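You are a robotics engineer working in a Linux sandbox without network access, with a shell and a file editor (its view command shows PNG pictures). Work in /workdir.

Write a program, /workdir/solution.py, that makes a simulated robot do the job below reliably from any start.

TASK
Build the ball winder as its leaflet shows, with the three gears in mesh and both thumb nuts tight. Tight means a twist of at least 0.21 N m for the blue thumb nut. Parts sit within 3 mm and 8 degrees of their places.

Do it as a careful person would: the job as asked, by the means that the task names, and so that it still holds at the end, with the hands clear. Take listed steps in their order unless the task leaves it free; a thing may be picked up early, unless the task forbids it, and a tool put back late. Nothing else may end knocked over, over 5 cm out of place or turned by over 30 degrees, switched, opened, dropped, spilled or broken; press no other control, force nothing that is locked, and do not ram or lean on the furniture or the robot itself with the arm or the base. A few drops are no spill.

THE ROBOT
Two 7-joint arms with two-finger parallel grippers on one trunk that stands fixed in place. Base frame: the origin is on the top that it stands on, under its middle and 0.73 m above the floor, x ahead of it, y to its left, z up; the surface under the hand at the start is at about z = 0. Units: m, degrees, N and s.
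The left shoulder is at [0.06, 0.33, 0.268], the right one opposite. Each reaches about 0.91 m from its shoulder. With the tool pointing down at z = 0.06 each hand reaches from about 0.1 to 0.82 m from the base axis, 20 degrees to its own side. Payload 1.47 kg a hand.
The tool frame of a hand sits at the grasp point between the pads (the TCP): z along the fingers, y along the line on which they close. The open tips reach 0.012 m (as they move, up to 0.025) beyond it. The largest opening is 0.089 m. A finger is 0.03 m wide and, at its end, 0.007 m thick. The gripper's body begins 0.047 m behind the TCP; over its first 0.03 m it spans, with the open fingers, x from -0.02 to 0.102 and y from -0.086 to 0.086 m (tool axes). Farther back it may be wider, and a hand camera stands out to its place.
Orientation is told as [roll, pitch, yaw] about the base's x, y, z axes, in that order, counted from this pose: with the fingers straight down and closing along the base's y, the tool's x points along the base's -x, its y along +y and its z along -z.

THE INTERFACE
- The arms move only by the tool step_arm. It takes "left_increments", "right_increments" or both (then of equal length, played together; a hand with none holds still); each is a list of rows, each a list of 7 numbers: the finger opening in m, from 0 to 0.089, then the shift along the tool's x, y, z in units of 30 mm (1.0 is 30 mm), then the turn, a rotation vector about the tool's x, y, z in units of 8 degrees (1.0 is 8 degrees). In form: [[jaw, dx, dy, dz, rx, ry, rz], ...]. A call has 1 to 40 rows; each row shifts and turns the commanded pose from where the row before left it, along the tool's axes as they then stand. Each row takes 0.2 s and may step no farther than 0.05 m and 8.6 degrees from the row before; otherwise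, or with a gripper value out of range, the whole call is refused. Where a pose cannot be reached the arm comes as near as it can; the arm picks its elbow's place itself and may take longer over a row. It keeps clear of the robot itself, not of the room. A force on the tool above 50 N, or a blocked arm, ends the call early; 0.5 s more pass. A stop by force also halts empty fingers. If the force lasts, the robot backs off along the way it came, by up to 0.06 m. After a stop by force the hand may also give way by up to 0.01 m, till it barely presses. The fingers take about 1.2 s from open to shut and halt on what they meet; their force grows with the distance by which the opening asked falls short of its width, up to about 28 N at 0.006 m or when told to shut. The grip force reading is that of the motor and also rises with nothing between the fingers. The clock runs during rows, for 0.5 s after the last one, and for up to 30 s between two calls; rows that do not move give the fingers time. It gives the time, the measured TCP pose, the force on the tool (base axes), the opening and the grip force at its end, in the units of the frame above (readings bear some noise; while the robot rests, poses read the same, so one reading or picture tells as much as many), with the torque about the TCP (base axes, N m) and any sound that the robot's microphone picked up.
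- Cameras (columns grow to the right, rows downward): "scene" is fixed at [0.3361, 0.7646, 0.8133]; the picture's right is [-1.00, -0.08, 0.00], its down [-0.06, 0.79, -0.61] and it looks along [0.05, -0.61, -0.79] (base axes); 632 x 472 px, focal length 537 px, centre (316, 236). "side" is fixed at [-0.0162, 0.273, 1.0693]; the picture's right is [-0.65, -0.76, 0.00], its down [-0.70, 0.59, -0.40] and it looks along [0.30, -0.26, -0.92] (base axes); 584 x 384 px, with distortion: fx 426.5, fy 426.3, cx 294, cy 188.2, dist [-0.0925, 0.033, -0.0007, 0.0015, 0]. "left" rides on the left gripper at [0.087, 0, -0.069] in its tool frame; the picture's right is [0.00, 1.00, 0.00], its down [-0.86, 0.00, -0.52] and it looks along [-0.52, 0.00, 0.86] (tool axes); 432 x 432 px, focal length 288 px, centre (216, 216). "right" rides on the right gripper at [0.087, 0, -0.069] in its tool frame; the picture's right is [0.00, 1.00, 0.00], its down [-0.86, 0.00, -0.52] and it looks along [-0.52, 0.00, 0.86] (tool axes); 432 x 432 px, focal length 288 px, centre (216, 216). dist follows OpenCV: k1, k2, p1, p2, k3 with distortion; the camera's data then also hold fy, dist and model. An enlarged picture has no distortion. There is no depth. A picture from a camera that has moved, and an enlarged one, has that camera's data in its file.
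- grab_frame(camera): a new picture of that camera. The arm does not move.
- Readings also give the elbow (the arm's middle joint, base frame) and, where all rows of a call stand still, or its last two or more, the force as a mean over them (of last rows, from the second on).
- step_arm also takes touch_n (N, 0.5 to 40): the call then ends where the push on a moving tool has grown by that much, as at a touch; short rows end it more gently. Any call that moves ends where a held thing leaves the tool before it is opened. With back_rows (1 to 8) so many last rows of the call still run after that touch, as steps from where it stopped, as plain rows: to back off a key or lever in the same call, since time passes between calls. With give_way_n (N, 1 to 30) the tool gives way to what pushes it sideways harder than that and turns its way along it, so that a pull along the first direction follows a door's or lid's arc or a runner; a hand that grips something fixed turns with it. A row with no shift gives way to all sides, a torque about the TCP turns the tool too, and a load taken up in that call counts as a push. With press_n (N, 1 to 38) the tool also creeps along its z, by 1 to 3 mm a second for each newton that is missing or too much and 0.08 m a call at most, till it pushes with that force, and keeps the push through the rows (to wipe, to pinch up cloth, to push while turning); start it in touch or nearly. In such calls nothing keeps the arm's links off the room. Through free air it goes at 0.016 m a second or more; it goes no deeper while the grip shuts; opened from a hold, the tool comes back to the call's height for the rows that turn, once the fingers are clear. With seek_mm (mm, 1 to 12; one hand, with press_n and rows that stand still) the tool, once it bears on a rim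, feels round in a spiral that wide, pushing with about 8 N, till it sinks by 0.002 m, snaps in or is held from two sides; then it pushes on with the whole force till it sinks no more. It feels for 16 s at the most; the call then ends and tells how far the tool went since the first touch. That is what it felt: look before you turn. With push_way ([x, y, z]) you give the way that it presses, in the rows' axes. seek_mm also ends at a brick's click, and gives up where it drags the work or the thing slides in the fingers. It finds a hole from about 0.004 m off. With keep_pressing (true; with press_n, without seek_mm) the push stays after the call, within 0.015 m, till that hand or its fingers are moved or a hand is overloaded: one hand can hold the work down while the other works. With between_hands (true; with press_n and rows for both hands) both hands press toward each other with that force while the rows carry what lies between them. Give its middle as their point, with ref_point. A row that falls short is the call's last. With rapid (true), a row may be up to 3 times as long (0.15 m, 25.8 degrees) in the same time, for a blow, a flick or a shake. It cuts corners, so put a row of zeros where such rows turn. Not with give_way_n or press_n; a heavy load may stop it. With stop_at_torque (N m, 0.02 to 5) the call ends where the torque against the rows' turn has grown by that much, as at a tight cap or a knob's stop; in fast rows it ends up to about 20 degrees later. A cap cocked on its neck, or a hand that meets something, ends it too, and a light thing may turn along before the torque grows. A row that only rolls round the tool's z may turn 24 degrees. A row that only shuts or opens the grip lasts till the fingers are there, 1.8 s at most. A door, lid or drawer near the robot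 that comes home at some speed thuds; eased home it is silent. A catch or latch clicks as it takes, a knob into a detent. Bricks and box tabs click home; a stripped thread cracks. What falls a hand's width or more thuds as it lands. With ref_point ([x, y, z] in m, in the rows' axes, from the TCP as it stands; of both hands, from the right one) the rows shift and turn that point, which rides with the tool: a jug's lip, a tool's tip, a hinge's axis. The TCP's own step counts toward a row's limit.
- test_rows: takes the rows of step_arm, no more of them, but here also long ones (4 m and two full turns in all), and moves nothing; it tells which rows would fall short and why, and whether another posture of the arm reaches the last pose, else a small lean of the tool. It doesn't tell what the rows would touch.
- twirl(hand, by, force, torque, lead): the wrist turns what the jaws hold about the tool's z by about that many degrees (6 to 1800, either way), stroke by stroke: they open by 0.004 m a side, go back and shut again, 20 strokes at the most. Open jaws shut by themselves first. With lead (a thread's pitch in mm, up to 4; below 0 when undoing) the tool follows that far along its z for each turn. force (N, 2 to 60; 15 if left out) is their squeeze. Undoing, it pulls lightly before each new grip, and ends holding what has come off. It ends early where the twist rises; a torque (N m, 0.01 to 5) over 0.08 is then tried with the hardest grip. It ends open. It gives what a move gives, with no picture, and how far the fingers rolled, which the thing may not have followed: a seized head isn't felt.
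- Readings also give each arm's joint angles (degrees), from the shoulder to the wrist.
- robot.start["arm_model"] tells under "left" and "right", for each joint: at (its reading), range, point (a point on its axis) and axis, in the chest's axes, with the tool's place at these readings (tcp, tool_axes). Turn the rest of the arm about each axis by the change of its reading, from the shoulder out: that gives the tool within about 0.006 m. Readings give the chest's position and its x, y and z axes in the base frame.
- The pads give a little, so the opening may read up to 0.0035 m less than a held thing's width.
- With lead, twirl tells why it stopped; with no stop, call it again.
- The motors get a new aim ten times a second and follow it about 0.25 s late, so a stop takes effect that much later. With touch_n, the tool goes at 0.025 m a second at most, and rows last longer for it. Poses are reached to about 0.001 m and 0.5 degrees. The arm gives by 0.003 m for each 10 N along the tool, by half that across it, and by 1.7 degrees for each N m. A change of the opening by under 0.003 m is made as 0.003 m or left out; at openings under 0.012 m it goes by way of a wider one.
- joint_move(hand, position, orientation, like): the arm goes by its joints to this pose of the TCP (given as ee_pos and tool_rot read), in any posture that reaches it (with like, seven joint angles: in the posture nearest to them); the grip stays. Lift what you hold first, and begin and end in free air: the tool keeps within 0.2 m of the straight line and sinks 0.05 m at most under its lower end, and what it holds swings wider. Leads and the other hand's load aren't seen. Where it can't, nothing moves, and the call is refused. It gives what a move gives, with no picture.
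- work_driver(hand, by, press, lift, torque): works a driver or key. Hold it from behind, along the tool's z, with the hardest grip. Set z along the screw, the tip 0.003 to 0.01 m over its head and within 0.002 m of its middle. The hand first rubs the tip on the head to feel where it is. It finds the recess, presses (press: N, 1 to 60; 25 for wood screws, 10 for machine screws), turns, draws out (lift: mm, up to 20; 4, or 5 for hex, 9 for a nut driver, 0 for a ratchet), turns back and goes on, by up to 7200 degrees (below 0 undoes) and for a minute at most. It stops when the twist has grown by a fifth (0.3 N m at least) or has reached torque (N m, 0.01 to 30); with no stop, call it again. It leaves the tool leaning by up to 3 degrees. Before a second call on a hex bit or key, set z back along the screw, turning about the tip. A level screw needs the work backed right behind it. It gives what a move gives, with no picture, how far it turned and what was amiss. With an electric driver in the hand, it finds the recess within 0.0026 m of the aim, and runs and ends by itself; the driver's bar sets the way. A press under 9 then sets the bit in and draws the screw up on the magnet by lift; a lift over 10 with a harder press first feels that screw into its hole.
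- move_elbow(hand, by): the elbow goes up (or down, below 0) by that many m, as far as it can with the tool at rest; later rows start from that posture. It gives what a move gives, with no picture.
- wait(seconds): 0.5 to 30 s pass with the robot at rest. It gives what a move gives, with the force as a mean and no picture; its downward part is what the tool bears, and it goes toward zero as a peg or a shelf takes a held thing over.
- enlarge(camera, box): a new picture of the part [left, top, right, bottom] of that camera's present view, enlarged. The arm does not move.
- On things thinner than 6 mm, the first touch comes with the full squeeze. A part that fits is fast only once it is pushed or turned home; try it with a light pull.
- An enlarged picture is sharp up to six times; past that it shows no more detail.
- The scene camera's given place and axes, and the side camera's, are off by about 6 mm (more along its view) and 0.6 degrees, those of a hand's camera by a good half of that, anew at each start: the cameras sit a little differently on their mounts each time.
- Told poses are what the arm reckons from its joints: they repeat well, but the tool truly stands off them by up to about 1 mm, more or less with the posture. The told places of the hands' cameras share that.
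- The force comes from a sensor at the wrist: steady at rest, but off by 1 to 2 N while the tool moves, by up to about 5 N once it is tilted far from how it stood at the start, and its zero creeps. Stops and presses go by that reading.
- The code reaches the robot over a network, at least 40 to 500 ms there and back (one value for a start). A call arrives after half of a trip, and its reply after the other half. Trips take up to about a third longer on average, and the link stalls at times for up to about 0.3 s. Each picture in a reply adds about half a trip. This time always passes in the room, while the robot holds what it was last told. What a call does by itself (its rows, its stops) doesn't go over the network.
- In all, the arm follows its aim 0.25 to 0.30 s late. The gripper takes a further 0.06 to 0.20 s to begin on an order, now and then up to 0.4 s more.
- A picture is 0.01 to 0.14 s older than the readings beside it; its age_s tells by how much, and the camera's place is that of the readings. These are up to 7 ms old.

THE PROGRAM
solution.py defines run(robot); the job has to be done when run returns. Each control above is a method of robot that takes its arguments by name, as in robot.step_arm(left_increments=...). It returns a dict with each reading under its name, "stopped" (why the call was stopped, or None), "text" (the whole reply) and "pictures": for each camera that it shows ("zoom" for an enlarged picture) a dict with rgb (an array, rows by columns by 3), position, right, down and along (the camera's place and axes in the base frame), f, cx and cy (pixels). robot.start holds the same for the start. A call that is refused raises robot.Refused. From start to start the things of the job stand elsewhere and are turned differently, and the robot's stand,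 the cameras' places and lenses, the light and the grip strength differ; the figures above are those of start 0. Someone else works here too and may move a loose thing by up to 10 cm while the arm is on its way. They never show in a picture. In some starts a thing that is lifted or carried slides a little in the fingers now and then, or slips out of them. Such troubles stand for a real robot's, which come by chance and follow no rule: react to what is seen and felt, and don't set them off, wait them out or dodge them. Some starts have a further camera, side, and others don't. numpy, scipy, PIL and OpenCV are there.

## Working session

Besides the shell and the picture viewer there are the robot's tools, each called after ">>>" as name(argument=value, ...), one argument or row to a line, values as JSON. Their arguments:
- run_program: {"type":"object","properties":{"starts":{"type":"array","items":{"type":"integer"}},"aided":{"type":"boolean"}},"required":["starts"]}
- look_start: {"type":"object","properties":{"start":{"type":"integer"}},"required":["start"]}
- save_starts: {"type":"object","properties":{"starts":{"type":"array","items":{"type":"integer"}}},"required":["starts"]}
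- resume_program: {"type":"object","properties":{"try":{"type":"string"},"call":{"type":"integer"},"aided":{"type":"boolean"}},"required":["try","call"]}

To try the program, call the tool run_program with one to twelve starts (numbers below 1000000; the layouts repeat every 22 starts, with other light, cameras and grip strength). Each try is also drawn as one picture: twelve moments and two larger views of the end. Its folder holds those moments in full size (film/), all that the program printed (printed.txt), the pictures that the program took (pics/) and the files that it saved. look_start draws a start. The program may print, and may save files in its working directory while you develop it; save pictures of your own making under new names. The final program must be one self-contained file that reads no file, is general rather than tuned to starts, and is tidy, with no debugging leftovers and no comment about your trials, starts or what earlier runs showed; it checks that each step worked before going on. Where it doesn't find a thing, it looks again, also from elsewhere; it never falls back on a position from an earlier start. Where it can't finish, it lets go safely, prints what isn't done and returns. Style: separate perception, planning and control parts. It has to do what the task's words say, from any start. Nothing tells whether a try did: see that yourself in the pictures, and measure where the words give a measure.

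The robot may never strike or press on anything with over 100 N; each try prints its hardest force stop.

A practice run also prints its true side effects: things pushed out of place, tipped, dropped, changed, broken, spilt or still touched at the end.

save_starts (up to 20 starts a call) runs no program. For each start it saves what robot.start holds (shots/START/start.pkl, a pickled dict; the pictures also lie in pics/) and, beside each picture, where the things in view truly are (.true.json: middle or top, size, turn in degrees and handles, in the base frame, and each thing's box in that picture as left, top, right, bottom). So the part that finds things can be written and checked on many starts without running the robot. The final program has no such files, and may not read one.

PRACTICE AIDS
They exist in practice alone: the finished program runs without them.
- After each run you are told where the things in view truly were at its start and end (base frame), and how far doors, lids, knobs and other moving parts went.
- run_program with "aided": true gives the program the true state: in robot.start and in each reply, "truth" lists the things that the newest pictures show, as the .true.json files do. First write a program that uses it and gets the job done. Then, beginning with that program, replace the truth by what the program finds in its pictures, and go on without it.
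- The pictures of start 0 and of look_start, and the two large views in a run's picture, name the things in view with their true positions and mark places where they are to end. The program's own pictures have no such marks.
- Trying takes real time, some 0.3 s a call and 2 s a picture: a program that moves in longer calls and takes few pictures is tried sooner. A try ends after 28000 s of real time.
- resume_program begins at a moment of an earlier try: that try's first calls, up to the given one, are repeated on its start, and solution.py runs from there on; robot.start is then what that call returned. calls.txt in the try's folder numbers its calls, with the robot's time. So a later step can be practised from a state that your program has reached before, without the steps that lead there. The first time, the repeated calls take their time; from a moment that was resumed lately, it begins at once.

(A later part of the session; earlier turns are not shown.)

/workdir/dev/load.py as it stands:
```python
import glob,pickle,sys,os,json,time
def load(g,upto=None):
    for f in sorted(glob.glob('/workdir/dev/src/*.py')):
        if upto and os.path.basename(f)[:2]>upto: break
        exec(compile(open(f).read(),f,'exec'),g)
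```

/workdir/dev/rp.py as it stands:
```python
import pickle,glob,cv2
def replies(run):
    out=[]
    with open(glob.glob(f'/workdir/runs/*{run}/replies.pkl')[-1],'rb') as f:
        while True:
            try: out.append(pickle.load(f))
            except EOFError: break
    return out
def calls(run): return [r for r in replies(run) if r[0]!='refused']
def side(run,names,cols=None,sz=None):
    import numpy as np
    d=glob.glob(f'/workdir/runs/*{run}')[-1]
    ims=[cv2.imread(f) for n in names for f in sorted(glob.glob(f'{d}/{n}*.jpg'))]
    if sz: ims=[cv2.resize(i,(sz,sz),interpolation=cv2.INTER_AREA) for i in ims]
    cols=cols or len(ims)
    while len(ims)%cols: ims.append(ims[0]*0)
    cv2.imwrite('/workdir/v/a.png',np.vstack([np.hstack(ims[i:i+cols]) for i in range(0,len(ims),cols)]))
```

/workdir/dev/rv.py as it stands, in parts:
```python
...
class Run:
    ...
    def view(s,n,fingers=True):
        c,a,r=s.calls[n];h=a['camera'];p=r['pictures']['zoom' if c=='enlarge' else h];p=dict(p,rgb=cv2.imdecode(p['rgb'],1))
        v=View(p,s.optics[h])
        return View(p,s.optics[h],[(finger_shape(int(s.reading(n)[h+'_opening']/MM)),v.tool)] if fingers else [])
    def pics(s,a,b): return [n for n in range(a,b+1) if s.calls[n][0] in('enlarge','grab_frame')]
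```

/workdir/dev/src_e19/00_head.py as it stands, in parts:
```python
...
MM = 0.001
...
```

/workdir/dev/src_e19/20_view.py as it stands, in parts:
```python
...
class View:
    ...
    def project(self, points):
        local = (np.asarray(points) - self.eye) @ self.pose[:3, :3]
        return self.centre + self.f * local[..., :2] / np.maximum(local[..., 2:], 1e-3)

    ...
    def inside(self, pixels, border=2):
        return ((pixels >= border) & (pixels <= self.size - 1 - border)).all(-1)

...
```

>>> run_program(
  starts=[4,18,44,45,50,56],
)

```text
start 4: the program ran to its end; ended at 2366 s after 1329 calls; force stops 0; side effects: none; picture: runs/031_start4/film.png
truly, at the start (base frame, m): flanged brass bush middle [0.187, 0.22, 0.024], turned 124.0 degrees; flanged brass bush middle [0.17, 0.114, 0.015], turned -179.0 degrees; flanged brass bush middle [0.423, 0.116, 0.024], turned 153.0 degrees; large crank gear middle [0.366, 0.354, 0.035], turned 178.0 degrees; white idler gear middle [0.487, 0.196, 0.022], turned 87.0 degrees; black spool gear middle [0.226, 0.297, 0.023], turned 18.0 degrees; steel axle washer middle [0.225, 0.03, 0.019], turned -90.0 degrees; steel axle washer middle [0.225, -0.03, 0.019], turned -90.0 degrees; crank grip middle [0.529, 0.299, 0.037], turned 86.0 degrees; slanted spool head middle [0.535, -0.367, 0.064], turned 145.0 degrees; spool disc middle [0.302, -0.319, 0.019], turned -145.0 degrees; winding spool middle [0.484, -0.302, 0.048], turned -110.0 degrees; wire yarn guide middle [0.335, -0.44, 0.08], turned -90.0 degrees; green tension post middle [0.501, -0.192, 0.035], turned -16.0 degrees; green tension post middle [0.173, -0.42, 0.026], turned 171.0 degrees; blue thumb nut middle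 [0.174, -0.135, 0.014], turned -18.0 degrees
truly, at the end (base frame, m): flanged brass bush middle [0.355, 0.011, 0.044], turned 29.0 degrees; flanged brass bush middle [0.354, -0.074, 0.044], turned -108.0 degrees; flanged brass bush middle [0.354, -0.126, 0.044], turned 108.0 degrees; large crank gear middle [0.355, 0.011, 0.059], turned -92.0 degrees; white idler gear middle [0.354, -0.074, 0.045], turned 144.0 degrees; black spool gear middle [0.354, -0.126, 0.047], turned 90.0 degrees; steel axle washer middle [0.355, 0.011, 0.06], turned 147.0 degrees; steel axle washer middle [0.355, -0.074, 0.06], turned -45.0 degrees; crank grip middle [0.356, 0.052, 0.072], turned 20.0 degrees; slanted spool head middle [0.354, -0.131, 0.104], turned -90.0 degrees; spool disc middle [0.354, -0.131, 0.114], turned -129.0 degrees; winding spool middle [0.353, -0.152, 0.158], turned 53.0 degrees; wire yarn guide middle [0.298, -0.404, 0.015], turned 8.0 degrees; green tension post middle [0.292, -0.101, 0.04], turned -33.0 degrees; green tension post middle [0.292, -0.143, 0.04], turned -24.0 degrees; blue thumb nut middle [0.355, -0.073, 0.072], turned -110.0 degrees
Stopped: there is no way to take the yarn guide.  Not done: yarn guide.

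start 18: the program ran to its end; ended at 2553 s after 1246 calls; force stops 0; side effects: none; picture: runs/031_start18/film.png
truly, at the start (base frame, m): flanged brass bush middle [0.232, 0.248, 0.024], turned 88.0 degrees; flanged brass bush middle [0.389, 0.367, 0.024], turned 174.0 degrees; flanged brass bush middle [0.189, -0.026, 0.024], turned 52.0 degrees; large crank gear middle [0.392, 0.237, 0.035], turned -32.0 degrees; white idler gear middle [0.525, 0.394, 0.022], turned 159.0 degrees; black spool gear middle [0.248, 0.412, 0.023], turned 180.0 degrees; steel axle washer middle [0.225, 0.08, 0.019], turned -90.0 degrees; steel axle washer middle [0.225, 0.02, 0.019], turned -90.0 degrees; crank grip middle [0.209, 0.129, 0.037], turned -84.0 degrees; slanted spool head middle [0.508, -0.313, 0.064], turned 69.0 degrees; spool disc middle [0.414, -0.443, 0.019], turned -103.0 degrees; winding spool middle [0.291, -0.367, 0.048], turned 34.0 degrees; wire yarn guide middle [0.335, -0.39, 0.08], turned -90.0 degrees; green tension post middle [0.279, -0.31, 0.035], turned -167.0 degrees; green tension post middle [0.423, -0.342, 0.035], turned -138.0 degrees; blue thumb nut middle [0.204, -0.207, 0.02], turned -59.0 degrees
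truly, at the end (base frame, m): flanged brass bush middle [0.355, -0.023, 0.044], turned 13.0 degrees; flanged brass bush middle [0.355, 0.062, 0.044], turned 20.0 degrees; flanged brass bush middle [0.355, -0.076, 0.044], turned 85.0 degrees; large crank gear middle [0.354, 0.062, 0.059], turned -89.0 degrees; white idler gear middle [0.355, -0.023, 0.045], turned -13.0 degrees; black spool gear middle [0.355, -0.076, 0.047], turned 91.0 degrees; steel axle washer middle [0.355, 0.062, 0.06], turned -37.0 degrees; steel axle washer middle [0.355, -0.023, 0.06], turned -135.0 degrees; crank grip middle [0.354, 0.103, 0.072], turned 157.0 degrees; slanted spool head middle [0.355, -0.08, 0.104], turned -90.0 degrees; spool disc middle [0.355, -0.08, 0.114], turned 24.0 degrees; winding spool middle [0.355, -0.101, 0.158], turned 48.0 degrees; wire yarn guide middle [0.299, -0.136, 0.083], turned -90.0 degrees; green tension post middle [0.293, -0.092, 0.04], turned -47.0 degrees; green tension post middle [0.293, -0.05, 0.04], turned -155.0 degrees; blue thumb nut middle [0.355, -0.023, 0.072], turned 129.0 degrees
The ball winder is built.

start 44: the program ran to its end; ended at 1606 s after 726 calls; force stops 0; side effects: none; picture: runs/031_start44/film.png
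truly, at the start (base frame, m): flanged brass bush middle [0.232, 0.357, 0.024], turned -105.0 degrees; flanged brass bush middle [0.431, 0.221, 0.024], turned -127.0 degrees; flanged brass bush middle [0.17, -0.012, 0.015], turned -179.0 degrees; large crank gear middle [0.336, 0.287, 0.035], turned 174.0 degrees; white idler gear middle [0.419, 0.481, 0.019], turned -95.0 degrees; black spool gear middle [0.502, 0.204, 0.023], turned 38.0 degrees; steel axle washer middle [0.225, 0.13, 0.019], turned -90.0 degrees; steel axle washer middle [0.225, 0.07, 0.019], turned -90.0 degrees; crank grip middle [0.474, 0.398, 0.037], turned -114.0 degrees; slanted spool head middle [0.193, -0.27, 0.064], turned 132.0 degrees; spool disc middle [0.485, -0.096, 0.019], turned 123.0 degrees; winding spool middle [0.265, -0.374, 0.048], turned 123.0 degrees; wire yarn guide middle [0.335, -0.34, 0.08], turned -90.0 degrees; green tension post middle [0.175, 0.099, 0.026], turned 56.0 degrees; green tension post middle [0.428, -0.244, 0.035], turned 66.0 degrees; blue thumb nut middle [0.504, 0.051, 0.02], turned 95.0 degrees
truly, at the end (base frame, m): flanged brass bush middle [0.355, 0.112, 0.044], turned -105.0 degrees; flanged brass bush middle [0.355, -0.025, 0.044], turned 83.0 degrees; flanged brass bush middle [0.355, 0.027, 0.044], turned -31.0 degrees; large crank gear middle [0.355, 0.112, 0.059], turned -87.0 degrees; white idler gear middle [0.356, 0.027, 0.045], turned 58.0 degrees; black spool gear middle [0.355, -0.026, 0.047], turned 3.0 degrees; steel axle washer middle [0.356, 0.112, 0.06], turned -135.0 degrees; steel axle washer middle [0.355, 0.027, 0.06], turned -144.0 degrees; crank grip middle [0.353, 0.153, 0.072], turned -64.0 degrees; slanted spool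 head middle [0.14, -0.384, 0.019], turned 157.0 degrees; spool disc middle [0.485, -0.096, 0.019], turned 123.0 degrees; winding spool middle [0.265, -0.374, 0.048], turned 123.0 degrees; wire yarn guide middle [0.335, -0.34, 0.08], turned -90.0 degrees; green tension post middle [0.175, 0.099, 0.026], turned 56.0 degrees; green tension post middle [0.428, -0.244, 0.035], turned 66.0 degrees; blue thumb nut middle [0.355, 0.027, 0.072], turned -112.0 degrees
Stopped: there is no way to take the spool head.  Not done: spool head, spool disc, winding spool, inner tension post, outer tension post, yarn guide.

start 45: the program ran to its end; ended at 1793 s after 853 calls; force stops 0; side effects: none; picture: runs/031_start45/film.png
truly, at the start (base frame, m): flanged brass bush middle [0.208, 0.275, 0.024], turned 111.0 degrees; flanged brass bush middle [0.458, 0.159, 0.024], turned -129.0 degrees; flanged brass bush middle [0.171, 0.331, 0.019], turned 80.0 degrees; large crank gear middle [0.35, 0.26, 0.035], turned -90.0 degrees; white idler gear middle [0.443, 0.409, 0.022], turned -134.0 degrees; black spool gear middle [0.303, 0.433, 0.02], turned 96.0 degrees; steel axle washer middle [0.225, 0.08, 0.019], turned -90.0 degrees; steel axle washer middle [0.225, 0.02, 0.019], turned -90.0 degrees; crank grip middle [0.532, 0.338, 0.037], turned 111.0 degrees; slanted spool head middle [0.23, -0.423, 0.064], turned 152.0 degrees; spool disc middle [0.469, -0.273, 0.019], turned 93.0 degrees; winding spool middle [0.286, -0.23, 0.048], turned 104.0 degrees; wire yarn guide middle [0.335, -0.39, 0.08], turned -90.0 degrees; green tension post middle [0.466, -0.145, 0.035], turned 121.0 degrees; green tension post middle [0.472, -0.188, 0.035],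 turned -126.0 degrees; blue thumb nut middle [0.338, -0.188, 0.02], turned -62.0 degrees
truly, at the end (base frame, m): flanged brass bush middle [0.355, -0.022, 0.044], turned -173.0 degrees; flanged brass bush middle [0.354, -0.075, 0.044], turned -157.0 degrees; flanged brass bush middle [0.355, 0.062, 0.044], turned 97.0 degrees; large crank gear middle [0.355, 0.062, 0.059], turned -90.0 degrees; white idler gear middle [0.355, -0.023, 0.045], turned -115.0 degrees; black spool gear middle [0.354, -0.075, 0.047], turned 89.0 degrees; steel axle washer middle [0.355, 0.062, 0.061], turned -23.0 degrees; steel axle washer middle [0.354, -0.023, 0.06], turned -84.0 degrees; crank grip middle [0.532, 0.338, 0.037], turned 111.0 degrees; slanted spool head middle [0.23, -0.423, 0.064], turned 152.0 degrees; spool disc middle [0.469, -0.273, 0.019], turned 93.0 degrees; winding spool middle [0.286, -0.23, 0.048], turned 104.0 degrees; wire yarn guide middle [0.335, -0.39, 0.08], turned -90.0 degrees; green tension post middle [0.466, -0.145, 0.035], turned 121.0 degrees; green tension post middle [0.472, -0.188, 0.035], turned -126.0 degrees; blue thumb nut middle [0.306, -0.195, 0.023], turned -127.0 degrees
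Stopped: there is no way to take the thumb nut.  Not done: thumb nut on the crank axle, crank grip, spool head, spool disc, winding spool, inner tension post, outer tension post, yarn guide.

start 50: the program ran to its end; ended at 1217 s after 647 calls; force stops 0; side effects: none; picture: runs/031_start50/film.png
truly, at the start (base frame, m): flanged brass bush middle [0.358, 0.36, 0.024], turned 129.0 degrees; flanged brass bush middle [0.529, 0.293, 0.024], turned 113.0 degrees; flanged brass bush middle [0.448, 0.288, 0.024], turned -109.0 degrees; large crank gear middle [0.35, 0.26, 0.035], turned -90.0 degrees; white idler gear middle [0.19, 0.305, 0.022], turned -2.0 degrees; black spool gear middle [0.201, 0.215, 0.023], turned 87.0 degrees; steel axle washer middle [0.225, 0.08, 0.019], turned -90.0 degrees; steel axle washer middle [0.225, 0.02, 0.019], turned -90.0 degrees; crank grip middle [0.258, 0.348, 0.037], turned -98.0 degrees; slanted spool head middle [0.467, -0.168, 0.064], turned 19.0 degrees; spool disc middle [0.484, -0.434, 0.019], turned -117.0 degrees; winding spool middle [0.531, -0.285, 0.048], turned 148.0 degrees; wire yarn guide middle [0.335, -0.39, 0.08], turned -90.0 degrees; green tension post middle [0.229, -0.296, 0.035], turned -14.0 degrees; green tension post middle [0.28, -0.427, 0.035], turned 50.0 degrees; blue thumb nut middle [0.384, -0.205, 0.02], turned -36.0 degrees
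truly, at the end (base frame, m): flanged brass bush middle [0.355, 0.062, 0.044], turned -48.0 degrees; flanged brass bush middle [0.355, -0.023, 0.044], turned -172.0 degrees; flanged brass bush middle [0.355, -0.076, 0.044], turned 41.0 degrees; large crank gear middle [0.356, 0.062, 0.059], turned -90.0 degrees; white idler gear middle [0.356, -0.023, 0.046], turned 115.0 degrees; black spool gear middle [0.355, -0.075, 0.047], turned 91.0 degrees; steel axle washer middle [0.246, 0.211, 0.021], turned 77.0 degrees; steel axle washer middle [0.355, -0.023, 0.061], turned -138.0 degrees; crank grip middle [0.258, 0.348, 0.037], turned -98.0 degrees; slanted spool head middle [0.467, -0.168, 0.064], turned 19.0 degrees; spool disc middle [0.484, -0.434, 0.019], turned -117.0 degrees; winding spool middle [0.531, -0.285, 0.048], turned 148.0 degrees; wire yarn guide middle [0.335, -0.39, 0.08], turned -90.0 degrees; green tension post middle [0.229, -0.296, 0.035], turned -14.0 degrees; green tension post middle [0.28, -0.427, 0.035], turned 50.0 degrees; blue thumb nut middle [0.384, -0.205, 0.02], turned -36.0 degrees
Stopped: the washer is nowhere to be seen.  Not done: washer on the crank axle, thumb nut on the idler axle, thumb nut on the crank axle, crank grip, spool head, spool disc, winding spool, inner tension post, outer tension post, yarn guide.

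start 56: the program ran to its end; ended at 2332 s after 1146 calls; force stops 0; side effects: none; picture: runs/031_start56/film.png
truly, at the start (base frame, m): flanged brass bush middle [0.318, 0.483, 0.015], turned -135.0 degrees; flanged brass bush middle [0.453, 0.146, 0.024], turned -11.0 degrees; flanged brass bush middle [0.122, -0.026, 0.019], turned -131.0 degrees; large crank gear middle [0.3, 0.31, 0.035], turned -90.0 degrees; white idler gear middle [0.177, 0.295, 0.022], turned 159.0 degrees; black spool gear middle [0.141, 0.459, 0.023], turned 31.0 degrees; steel axle washer middle [0.175, 0.13, 0.019], turned -90.0 degrees; steel axle washer middle [0.175, 0.07, 0.019], turned -90.0 degrees; crank grip middle [0.179, 0.369, 0.037], turned -57.0 degrees; slanted spool head middle [0.138, -0.16, 0.064], turned -64.0 degrees; spool disc middle [0.432, -0.092, 0.019], turned 103.0 degrees; winding spool middle [0.208, -0.138, 0.048], turned 106.0 degrees; wire yarn guide middle [0.285, -0.34, 0.08], turned -90.0 degrees; green tension post middle [0.484, -0.278, 0.035], turned 156.0 degrees; green tension post middle [0.317, -0.287, 0.035], turned -83.0 degrees; blue thumb nut middle [0.276, 0.215, 0.02], turned -12.0 degrees
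truly, at the end (base frame, m): flanged brass bush middle [0.305, -0.025, 0.044], turned 169.0 degrees; flanged brass bush middle [0.305, 0.112, 0.044], turned -90.0 degrees; large crank gear middle [0.305, 0.113, 0.059], turned -90.0 degrees; white idler gear middle [0.305, 0.028, 0.045], turned -140.0 degrees; black spool gear middle [0.305, -0.025, 0.047], turned 0.0 degrees; steel axle washer middle [0.305, 0.113, 0.06], turned 99.0 degrees; steel axle washer middle [0.305, 0.028, 0.06], turned -176.0 degrees; crank grip middle [0.305, 0.154, 0.072], turned -102.0 degrees; slanted spool head middle [0.305, -0.029, 0.104], turned -90.0 degrees; spool disc middle [0.305, -0.029, 0.114], turned -11.0 degrees; winding spool middle [0.305, -0.05, 0.158], turned -93.0 degrees; wire yarn guide middle [0.248, -0.086, 0.083], turned -90.0 degrees; green tension post middle [0.243, 0.001, 0.04], turned -101.0 degrees; green tension post middle [0.242, -0.042, 0.04], turned 7.0 degrees; blue thumb nut middle [0.305, 0.028, 0.072], turned -155.0 degrees; blue thumb nut middle [0.305, 0.112, 0.072], turned -95.0 degrees
The ball winder is built.
```

```bash
cd /workdir/runs; for s in 4 18 44 45 50 56; do echo "--- $s"; grep -E "INJECT|TROUBLE|RECOVER| gone | search |STAGED" 031_start$s/notes.txt | cut -c1-170 | uniq -f1 -c | head -40; done
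```

```text
--- 4
      1 #219 TROUBLE the brass bush slipped from the fingers
      1 #219 search brass bush
      1 #255 TROUBLE the brass bush does not lie as it did
      1 #262 gone brass bush (284.66 148.04 9.82) tilt 0.00@-14 yaw -0.0
      1 #262 search brass bush
      1 #507 INJECT drop washer (255.04 30.31 165.34) tilt 0.38@-97 yaw -56.2
      1 #509 TROUBLE the washer slipped from the fingers
      1 #509 search washer
      1 #549 TROUBLE there is no way to take the washer
      1 #574 TROUBLE the washer slipped from the fingers
      1 #584 search washer
      1 #667 INJECT drop thumb nut (444.84 27.43 159.84) tilt 0.54@-100 yaw -63.4
      1 #669 TROUBLE the thumb nut slipped from the fingers
      1 #669 plan thumb nut on the idler axle left STAGED cost 2.7 (-6.25 0.00 33.38) tilt 135.00@-0 yaw -0.0
      1 #686 plan thumb nut on the idler axle left STAGED cost 2.5 (-1.13 0.00 34.01) tilt 150.00@-0 yaw -0.0
      1 #775 search thumb nut
      1 #1021 INJECT drop tension post (501.29 -191.95 159.00) tilt 1.47@-162 yaw 0.3
      1 #1023 TROUBLE the tension post slipped from the fingers
      1 #1060 search tension post
      1 #1145 INJECT drop yarn guide (333.85 -440.53 160.89) tilt 0.24@113 yaw 89.9
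      1 #1147 TROUBLE the yarn guide slipped from the fingers
      1 #1147 search yarn guide
     11 #1182 TROUBLE there is no way to take the yarn guide
--- 18
      1 #384 INJECT drop washer (224.76 80.15 164.72) tilt 0.52@-38 yaw 0.0
      1 #386 TROUBLE the washer slipped from the fingers
      1 #419 search washer
      1 #472 INJECT drop washer (267.20 80.03 165.26) tilt 0.66@-30 yaw -44.7
      1 #474 TROUBLE the washer slipped from the fingers
      1 #474 search washer
      1 #562 INJECT drop thumb nut (428.96 78.04 159.93) tilt 0.13@93 yaw 52.3
      1 #564 TROUBLE the thumb nut slipped from the fingers
      1 #602 search thumb nut
      1 #622 plan thumb nut on the crank axle left STAGED cost 3.0 (-16.27 0.00 10.38) tilt 105.00@0 yaw 180.0
      1 #637 INJECT drop thumb nut (514.31 87.76 172.61) tilt 91.22@34 yaw -147.6
      1 #639 TROUBLE the thumb nut slipped from the fingers
      1 #639 search thumb nut
      1 #722 TROUBLE the thumb nut does not sit right
      1 #732 search thumb nut
      1 #814 INJECT drop crank grip (207.96 129.08 157.41) tilt 0.33@-12 yaw 0.0
      1 #816 TROUBLE the crank grip slipped from the fingers
      1 #816 search crank grip
      1 #1063 INJECT drop tension post (422.07 -276.54 176.73) tilt 0.57@-36 yaw 59.9
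      1 #1065 TROUBLE the tension post slipped from the fingers
      1 #1065 search tension post
      1 #1100 TROUBLE the tension post slipped from the fingers
      1 #1101 search tension post
      1 #1181 INJECT drop yarn guide (329.24 -479.26 156.25) tilt 26.50@57 yaw 77.3
      1 #1183 TROUBLE the yarn guide slipped from the fingers
      1 #1183 search yarn guide
--- 44
      1 #191 TROUBLE no way for the right arm
      1 #580 INJECT drop spool head (195.28 -272.28 159.53) tilt 0.20@-38 yaw 131.4
      1 #582 TROUBLE the spool head slipped from the fingers
      1 #582 search spool head
     11 #629 TROUBLE there is no way to take the spool head
--- 45
      1 #191 plan bush on the crank axle left STAGED cost 8.3 (16.32 0.00 28.40) tilt 105.00@180 yaw 180.0
      1 #209 plan bush on the crank axle left STAGED cost 7.1 (16.32 0.00 28.40) tilt 105.00@180 yaw 180.0
      1 #451 INJECT drop washer (224.06 80.45 163.58) tilt 0.45@102 yaw -0.1
      1 #453 TROUBLE the washer slipped from the fingers
      1 #468 TROUBLE the fingers did not close on the washer
      1 #513 search washer
      1 #562 INJECT drop washer (220.91 39.06 163.45) tilt 19.62@90 yaw 0.0
      1 #564 TROUBLE the washer slipped from the fingers
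      1 #564 search washer
      1 #646 INJECT drop thumb nut (355.17 -21.92 159.97) tilt 0.30@151 yaw 30.3
      1 #648 TROUBLE the thumb nut slipped from the fingers
      1 #713 INJECT drop thumb nut (337.36 -187.41 161.01) tilt 0.14@143 yaw 0.0
      1 #715 TROUBLE the thumb nut slipped from the fingers
      1 #715 search thumb nut
     11 #750 TROUBLE there is no way to take the thumb nut
--- 50
      1 #360 INJECT drop washer (223.81 79.07 163.93) tilt 0.32@152 yaw -0.0
      1 #362 TROUBLE the washer slipped from the fingers
      1 #395 search washer
      1 #443 INJECT drop washer (223.73 93.81 164.26) tilt 25.12@92 yaw -0.2
      1 #445 TROUBLE the washer slipped from the fingers
      1 #445 search washer
--- 56
      1 #245 INJECT drop crank gear (304.20 111.48 159.77) tilt 0.12@90 yaw -90.1
      1 #247 TROUBLE the crank gear slipped from the fingers
      1 #485 plan thumb nut on the crank axle right STAGED cost 1.3 (3.78 -2.18 32.64) tilt 165.00@150 yaw -30.0
      1 #730 INJECT drop winding spool (254.49 -112.49 173.28) tilt 7.82@-90 yaw 58.8
      1 #732 TROUBLE the winding spool slipped from the fingers
      1 #732 search winding spool
      1 #867 INJECT drop tension post (395.32 -103.83 201.11) tilt 1.24@89 yaw 37.2
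      1 #869 TROUBLE the tension post slipped from the fingers
      1 #869 search tension post
      1 #898 plan outer tension post left STAGED cost 3.6 (-22.73 0.00 41.41) tilt 105.00@0 yaw 180.0
      1 #1009 INJECT drop yarn guide (250.96 -340.17 160.75) tilt 0.42@-155 yaw 88.8
      1 #1011 TROUBLE the yarn guide slipped from the fingers
      1 #1011 search yarn guide
      1 #1048 plan yarn guide left STAGED cost 4.6 (-22.61 0.00 24.38) tilt 105.00@0 yaw 180.0
```

```bash
cd /workdir/runs; for s in "4 1147 1200" "44 582 645" "45 715 765" "50 445 500"; do set -- $s; echo "--- $1"; awk -v a=$2 -v b=$3 '{n=substr($1,2)+0; if(n>=a&&n<=b) print}' 031_start$1/notes.txt | cut -c1-200; done; ls 031_start4/o11[6-9]* 031_start44/o06[0-3]* 031_start45/o07[3-5]*; ls 031_start50/film
```

```text
--- 4
#1147 TROUBLE the yarn guide slipped from the fingers
#1147 search yarn guide
#1159    candidate 0.48 (310.15 -473.69 19.13) tilt 94.36@103 yaw -167.7
#1171 study yarn guide 3 score 0.76 support 0.66 (310.15 -473.69 19.13) tilt 94.36@103 yaw -167.7 -> (306.81 -472.72 13.91) tilt 89.91@98 yaw -171.9
#1182 study yarn guide 3 score 0.73 support 0.64 (306.81 -472.72 13.91) tilt 89.91@98 yaw -171.9 -> (306.59 -472.95 13.80) tilt 89.64@98 yaw -172.0
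#1182 TROUBLE there is no way to take the yarn guide
#1194 study yarn guide 3 score 0.73 support 0.63 (306.59 -472.95 13.80) tilt 89.64@98 yaw -172.0 -> (306.85 -472.60 14.16) tilt 89.32@98 yaw -171.9
#1194 TROUBLE there is no way to take the yarn guide
--- 44
#582 TROUBLE the spool head slipped from the fingers
#582 search spool head
#601    candidate 0.00 (312.17 -53.16 44.90) tilt 0.00@0 yaw 165.0
#609    candidate 0.62 (164.74 -335.88 19.00) tilt 89.76@-113 yaw 157.3
#620 study spool head 3 score 0.66 support 0.61 (164.74 -335.88 19.00) tilt 89.76@-113 yaw 157.3 -> (164.57 -335.83 18.36) tilt 89.71@-113 yaw 156.9
#629 study spool head 3 score 0.65 support 0.61 (164.57 -335.83 18.36) tilt 89.71@-113 yaw 156.9 -> (164.44 -335.85 18.26) tilt 89.67@-113 yaw 157.0
#629 TROUBLE there is no way to take the spool head
#638 study spool head 3 score 0.65 support 0.60 (164.44 -335.85 18.26) tilt 89.67@-113 yaw 157.0 -> (164.40 -335.72 18.20) tilt 89.69@-113 yaw 157.0
#638 TROUBLE there is no way to take the spool head
--- 45
#715 TROUBLE the thumb nut slipped from the fingers
#715 search thumb nut
#730    candidate 0.66 (314.04 -201.28 22.33) tilt 87.93@143 yaw 143.7
#740 study thumb nut 3 score 0.70 support 0.61 (314.04 -201.28 22.33) tilt 87.93@143 yaw 143.7 -> (314.88 -201.48 24.01) tilt 90.81@144 yaw -36.9
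#750 study thumb nut 3 score 0.70 support 0.61 (314.88 -201.48 24.01) tilt 90.81@144 yaw -36.9 -> (314.83 -201.39 23.99) tilt 90.80@144 yaw -36.9
#750 TROUBLE there is no way to take the thumb nut
#760 study thumb nut 3 score 0.69 support 0.60 (314.83 -201.39 23.99) tilt 90.80@144 yaw -36.9 -> (314.83 -201.43 24.11) tilt 90.75@144 yaw -37.0
#760 TROUBLE there is no way to take the thumb nut
--- 50
#445 TROUBLE the washer slipped from the fingers
#445 search washer
#458    candidate 0.09 (345.29 -9.49 47.47) tilt 20.11@47 yaw -1.7
#458    candidate 0.06 (357.74 -11.48 50.84) tilt 19.57@44 yaw -1.7
#467    candidate 0.14 (361.70 -48.85 56.78) tilt 17.35@90 yaw 0.0
#467    candidate 0.09 (345.73 -9.66 47.37) tilt 21.85@85 yaw -0.6
#474    candidate 0.14 (361.70 -48.85 56.78) tilt 17.35@90 yaw 0.0
#474    candidate 0.09 (345.73 -9.66 47.37) tilt 21.85@85 yaw -0.6
#481    candidate 0.10 (361.32 -49.08 56.25) tilt 16.66@92 yaw 0.1
#481    candidate 0.08 (349.92 -10.76 50.35) tilt 19.92@86 yaw -0.4
031_start4/o1171_study0.jpg
031_start4/o1171_study1.jpg
031_start4/o1171_study2.jpg
031_start4/o1182_study0.jpg
031_start4/o1182_study1.jpg
031_start4/o1182_study2.jpg
031_start4/o1194_study0.jpg
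031_start4/o1194_study1.jpg
031_start4/o1194_study2.jpg
031_start44/o0620_study0.jpg
031_start44/o0620_study1.jpg
031_start44/o0620_study2.jpg
031_start44/o0629_study0.jpg
031_start44/o0629_study1.jpg
031_start44/o0629_study2.jpg
031_start44/o0638_study0.jpg
031_start44/o0638_study1.jpg
031_start44/o0638_study2.jpg
031_start45/o0740_study0.jpg
031_start45/o0740_study1.jpg
031_start45/o0740_study2.jpg
031_start45/o0750_study0.jpg
031_start45/o0750_study1.jpg
031_start45/o0750_study2.jpg
00_0s.png
01_39s.png
02_85s.png
03_122s.png
04_173s.png
05_301s.png
06_414s.png
07_639s.png
08_749s.png
09_877s.png
10_1082s.png
11_1217s.png
```

```bash
cd /workdir/dev; cat > t63.py <<'EOF'
from sim import *
ims=[cv2.resize(cv2.imread('/workdir/runs/'+f),(400,400)) for f in ('031_start4/o1171_study0.jpg','031_start4/o1171_study1.jpg','031_start44/o0620_study0.jpg','031_start44/o0620_study1.jpg','031_start45/o0740_study0.jpg','031_start45/o0740_study1.jpg')]
R=rv.Run('031_start50');P=np.array([246,211,21])*MM
for n in R.pics(446,500):
    v=R.view(n);px=v.project(P)
    if v.inside(px,45) and len(ims)<9:
        x,y=px.astype(int);ims.append(cv2.resize(np.ascontiguousarray(v.rgb[y-45:y+45,x-45:x+45,::-1]),(400,400),interpolation=cv2.INTER_CUBIC))
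cv2.imwrite('m.png',np.vstack([np.hstack(ims[i:i+3]) for i in (0,3,6)]))
EOF
python3 t63.py
```

```text
(no output)
```

View /workdir/dev/m.png

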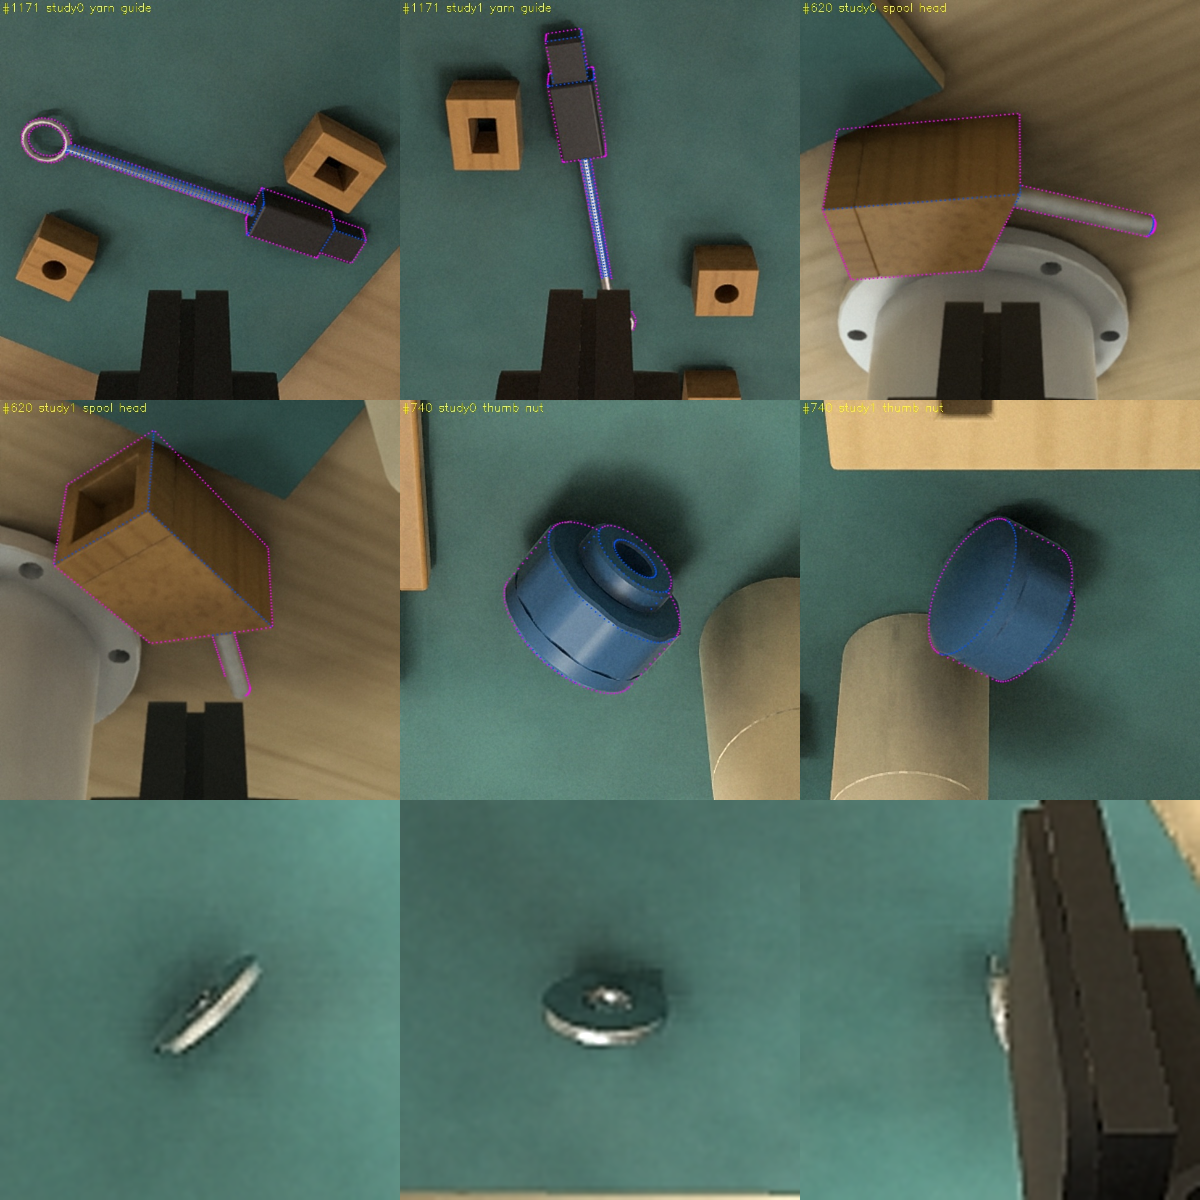

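```bash
cd /workdir/runs; for s in "4 509 612" "45 453 535" "18 669 745" "18 1065 1135"; do set -- $s; echo "--- $1"; awk -v a=$2 -v b=$3 '{n=substr($1,2)+0; if(n>=a&&n<=b) print}' 031_start$1/notes.txt | grep -v POSTURE | cut -c1-190; done
```

```text
--- 4
#509 TROUBLE the washer slipped from the fingers
#509 search washer
#526    candidate 0.67 (245.65 19.18 9.67) tilt 0.02@148 yaw 0.0
#538 study washer 3 score 0.63 support 0.65 (245.65 19.18 9.67) tilt 0.02@148 yaw 0.0 -> (244.54 19.74 9.61) tilt 2.30@179 yaw 0.0
#549 study washer 3 score 0.65 support 0.66 (244.54 19.74 9.61) tilt 2.30@179 yaw 0.0 -> (244.89 19.73 10.19) tilt 2.15@137 yaw -0.0
#549 TROUBLE there is no way to take the washer
#553 plan washer on the crank axle right direct cost 5.7 (0.00 0.00 27.44) tilt 180.00@0 yaw 155.0
#561 remeasure washer 4 score 0.68 0.68 support 0.71 0.64 (244.89 19.73 10.19) tilt 2.15@137 yaw -0.0 -> (244.27 19.62 10.05) tilt 0.00@-66 yaw -0.0 OK
#564 remeasure washer 5 score 0.66 0.66 support 0.66 0.67 (244.27 19.62 10.05) tilt 0.00@-66 yaw -0.0 -> (244.56 19.59 9.62) tilt 0.00@-179 yaw -0.0 OK
#568 gripped washer True opening 24.7 of 26.0 (-0.32 -0.52 24.38) tilt 179.78@153 yaw 155.0 F [ 0.8 -0.8  2.3]
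#571 in hand washer support 0.89 (-0.04 -0.07 -0.72) tilt 0.07@43 yaw 0.0
#574 TROUBLE the washer slipped from the fingers
#584 on seat washer score 0.04 support 0.13 (-0.15 0.47 15.30) tilt 3.45@-157 yaw -0.0
#584 search washer
#597    candidate 0.66 (323.86 -3.21 45.83) tilt 0.06@164 yaw 0.0
#610 study washer 3 score 0.64 support 0.55 (323.86 -3.21 45.83) tilt 0.06@164 yaw 0.0 -> (323.41 -3.76 44.67) tilt 0.33@31 yaw -0.0
--- 45
#453 TROUBLE the washer slipped from the fingers
#453 plan washer on the idler axle right direct cost 1.4 (0.00 0.00 21.44) tilt 180.00@0 yaw -30.0
#461 remeasure washer 1 score 0.60 0.61 support 0.68 0.69 (224.83 19.94 17.39) tilt 0.03@4 yaw -0.0 -> (224.50 18.53 17.43) tilt 0.00@-176 yaw 0.0 OK
#464 remeasure washer 2 score 0.54 0.55 support 0.61 0.67 (224.50 18.53 17.43) tilt 0.00@-176 yaw 0.0 -> (224.31 18.75 17.16) tilt 0.00@-105 yaw 0.0 OK
#466 gripped washer False opening 36.4 of 26.0 (0.46 2.02 23.54) tilt 179.64@-146 yaw -30.2 F [1.  0.8 4.6]
#468 TROUBLE the fingers did not close on the washer
#469 plan washer on the idler axle right direct cost 1.4 (0.00 0.00 21.44) tilt 180.00@0 yaw 180.0
#484 study washer 3 score 0.54 support 0.57 (224.31 18.75 17.16) tilt 0.00@-105 yaw 0.0 -> (222.94 15.35 17.02) tilt 1.70@139 yaw 0.0
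#484 plan washer on the idler axle right direct cost 1.4 (0.00 0.00 21.44) tilt 180.00@0 yaw 60.0
#489 remeasure washer 4 score 0.61 0.61 support 0.70 0.70 (222.94 15.35 17.02) tilt 1.70@139 yaw 0.0 -> (223.36 15.37 17.31) tilt 0.00@-82 yaw 0.0 OK
#492 remeasure washer 5 score 0.56 0.49 support 0.68 0.62 (223.36 15.37 17.31) tilt 0.00@-82 yaw 0.0 -> (222.53 15.41 17.38) tilt 0.00@-108 yaw 0.0 OK
#495 gripped washer True opening 24.8 of 26.0 (-1.54 2.24 24.29) tilt 179.36@-39 yaw 60.1 F [-3.6  1.7  6.9]
#498 in hand washer support 0.92 (-1.10 -2.32 -0.77) tilt 12.04@-149 yaw -0.8
#503 sight support 0.71 [0.12 -0.64 -0.02] sd [0.06 0.07 0.12]
#504 in hand washer support 0.88 (0.13 0.14 0.10) tilt 0.13@-132 yaw -0.1
#505 lined up (0.06 0.53 15.46) tilt 0.11@-64 yaw 0.1 F [ 0.2 -0.3  0.5]
#506 slid (0.27 0.39 -0.44) tilt 0.06@-128 yaw 0.2 dF [-0.1  0.1 -0.1] 
#508 in hand washer support 0.86 (0.10 0.13 0.10) tilt 0.15@143 yaw -0.0
#508    left (0.37 0.52 -0.14) tilt 0.16@166 yaw 0.2
#513 seated washer 1 score 0.43 support 0.84 (-0.05 -0.43 0.52) tilt 0.23@-151 yaw -0.0
#513 ===== washer on the crank axle
#513 search washer
#528    candidate 0.74 (221.94 38.50 14.12) tilt 20.53@91 yaw 0.1
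--- 18
#677 remeasure thumb nut 4 score 0.75 0.75 support 0.60 0.60 (452.76 70.52 5.62) tilt 0.27@139 yaw -0.2 -> (452.70 71.45 5.30) tilt 0.97@178 yaw -0.2 OK
#680 remeasure thumb nut 5 score 0.75 0.76 support 0.60 0.62 (452.70 71.45 5.30) tilt 0.97@178 yaw -0.2 -> (452.56 71.36 5.42) tilt 0.45@140 yaw -0.2 OK
#683 gripped thumb nut True opening 29.2 of 29.0 (-0.18 -0.39 29.38) tilt 179.92@119 yaw -165.1 F [-0.5 -1.6  0.2]
#686 in hand thumb nut support 0.76 (0.51 0.12 -0.98) tilt 1.10@-136 yaw -0.0
#695 sight support 0.66 [-0.39 -0.02 -0.03] sd [0.08 0.07 0.14]
#696 in hand thumb nut support 0.76 (-0.18 -0.08 0.13) tilt 0.55@45 yaw -0.0
#697 lined up (0.30 -0.56 16.54) tilt 0.21@112 yaw 0.0 F [-0.7 -1.5 -0.5]
#698 slid (0.70 -0.56 9.44) tilt 0.21@112 yaw 0.0 dF [0. 0. 1.] stopped in row 10 
#699    pressed (355.00 64.80 100.60) tilt 179.50@14 yaw -75.7 [-3.5 -0.8  7.9] None
#700    eased (355.20 64.50 100.80) tilt 179.50@14 yaw -75.7 [-0.8 -1.8  0.3] None
#700 sought (2.99 -1.12 9.24) tilt 0.47@168 yaw -0.9 dF [-0.1 -0.3  0.8] 
#702 in hand thumb nut support 0.73 (-0.31 -0.11 0.22) tilt 0.80@33 yaw -0.0
#702    left (2.78 -1.33 9.45) tilt 0.57@67 yaw -0.9
#711 sight support 0.73 [-0.21 -0.24 0.07] sd [0.06 0.07 0.13]
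#712 in hand thumb nut support 0.75 (0.42 0.13 -0.23) tilt 1.19@-147 yaw -0.0
#713 lined up (0.31 0.24 16.31) tilt 0.18@-4 yaw -0.1 F [-0.7 -1.4 -0.3]
#714 slid (-0.48 0.38 9.01) tilt 0.09@-25 yaw 0.0 dF [ 0.  -0.2  0.9] stopped in row 10 
#715    pressed (351.30 63.30 100.60) tilt 179.29@125 yaw 133.6 [ 1.2 -3.3  6.9] None
#716    eased (350.90 63.40 100.80) tilt 179.30@134 yaw 133.7 [-0.7 -1.8  0.3] None
#716 sought (-2.86 -2.30 9.11) tilt 0.38@-96 yaw -1.0 dF [ 0.  -0.4  0.6] 
#718 in hand thumb nut support 0.77 (0.08 0.06 -0.06) tilt 0.22@-105 yaw -0.0
#718    left (-2.69 -2.02 9.05) tilt 0.69@-96 yaw -1.0
#719 twirl (-1.96 -3.15 9.06) tilt 0.88@140 yaw -66.9 the grip shut on nothing
#722 TROUBLE the thumb nut does not sit right
#732 on seat thumb nut score 0.07 support 0.24 (-0.38 1.97 -1.45) tilt 6.42@-53 yaw 0.2
#732 search thumb nut
#743    candidate 0.81 (483.81 20.56 9.12) tilt 0.05@-1 yaw 0.0
--- 18
#1065 TROUBLE the tension post slipped from the fingers
#1065 search tension post
#1076    candidate 0.59 (430.29 -275.43 16.87) tilt 90.45@32 yaw -146.2
#1087 study tension post 3 score 0.69 support 0.60 (430.29 -275.43 16.87) tilt 90.45@32 yaw -146.2 -> (429.43 -274.79 16.86) tilt 89.77@31 yaw 25.9
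#1087 plan outer tension post right direct cost 5.6 (-23.46 0.00 43.83) tilt 120.00@-0 yaw -0.0
#1093 remeasure tension post 4 score 0.71 0.75 support 0.62 0.69 (429.43 -274.79 16.86) tilt 89.77@31 yaw 25.9 -> (429.36 -274.59 16.52) tilt 89.17@31 yaw 29.3 OK
#1096 remeasure tension post 5 score 0.70 0.71 support 0.64 0.74 (429.36 -274.59 16.52) tilt 89.17@31 yaw 29.3 -> (429.08 -274.87 16.65) tilt 89.73@31 yaw 26.6 OK
#1099 gripped tension post True opening 15.6 of 16.0 (-25.94 -0.54 41.79) tilt 119.97@0 yaw -0.3 F [-0.9 -2.5 -0.8]
#1100 TROUBLE the tension post slipped from the fingers
#1101 search tension post
#1114    candidate 0.60 (431.88 -274.57 16.67) tilt 89.82@32 yaw 33.9
#1125 study tension post 3 score 0.67 support 0.62 (431.88 -274.57 16.67) tilt 89.82@32 yaw 33.9 -> (431.61 -274.38 16.56) tilt 89.73@32 yaw 33.2
#1125 plan outer tension post right direct cost 5.7 (-23.46 0.00 43.83) tilt 120.00@-0 yaw -0.0
#1131 remeasure tension post 4 score 0.69 0.75 support 0.63 0.68 (431.61 -274.38 16.56) tilt 89.73@32 yaw 33.2 -> (431.30 -274.34 16.49) tilt 89.09@32 yaw 32.2 OK
#1134 remeasure tension post 5 score 0.69 0.73 support 0.64 0.72 (431.30 -274.34 16.49) tilt 89.09@32 yaw 32.2 -> (431.27 -274.53 16.65) tilt 89.72@32 yaw 33.2 OK
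```

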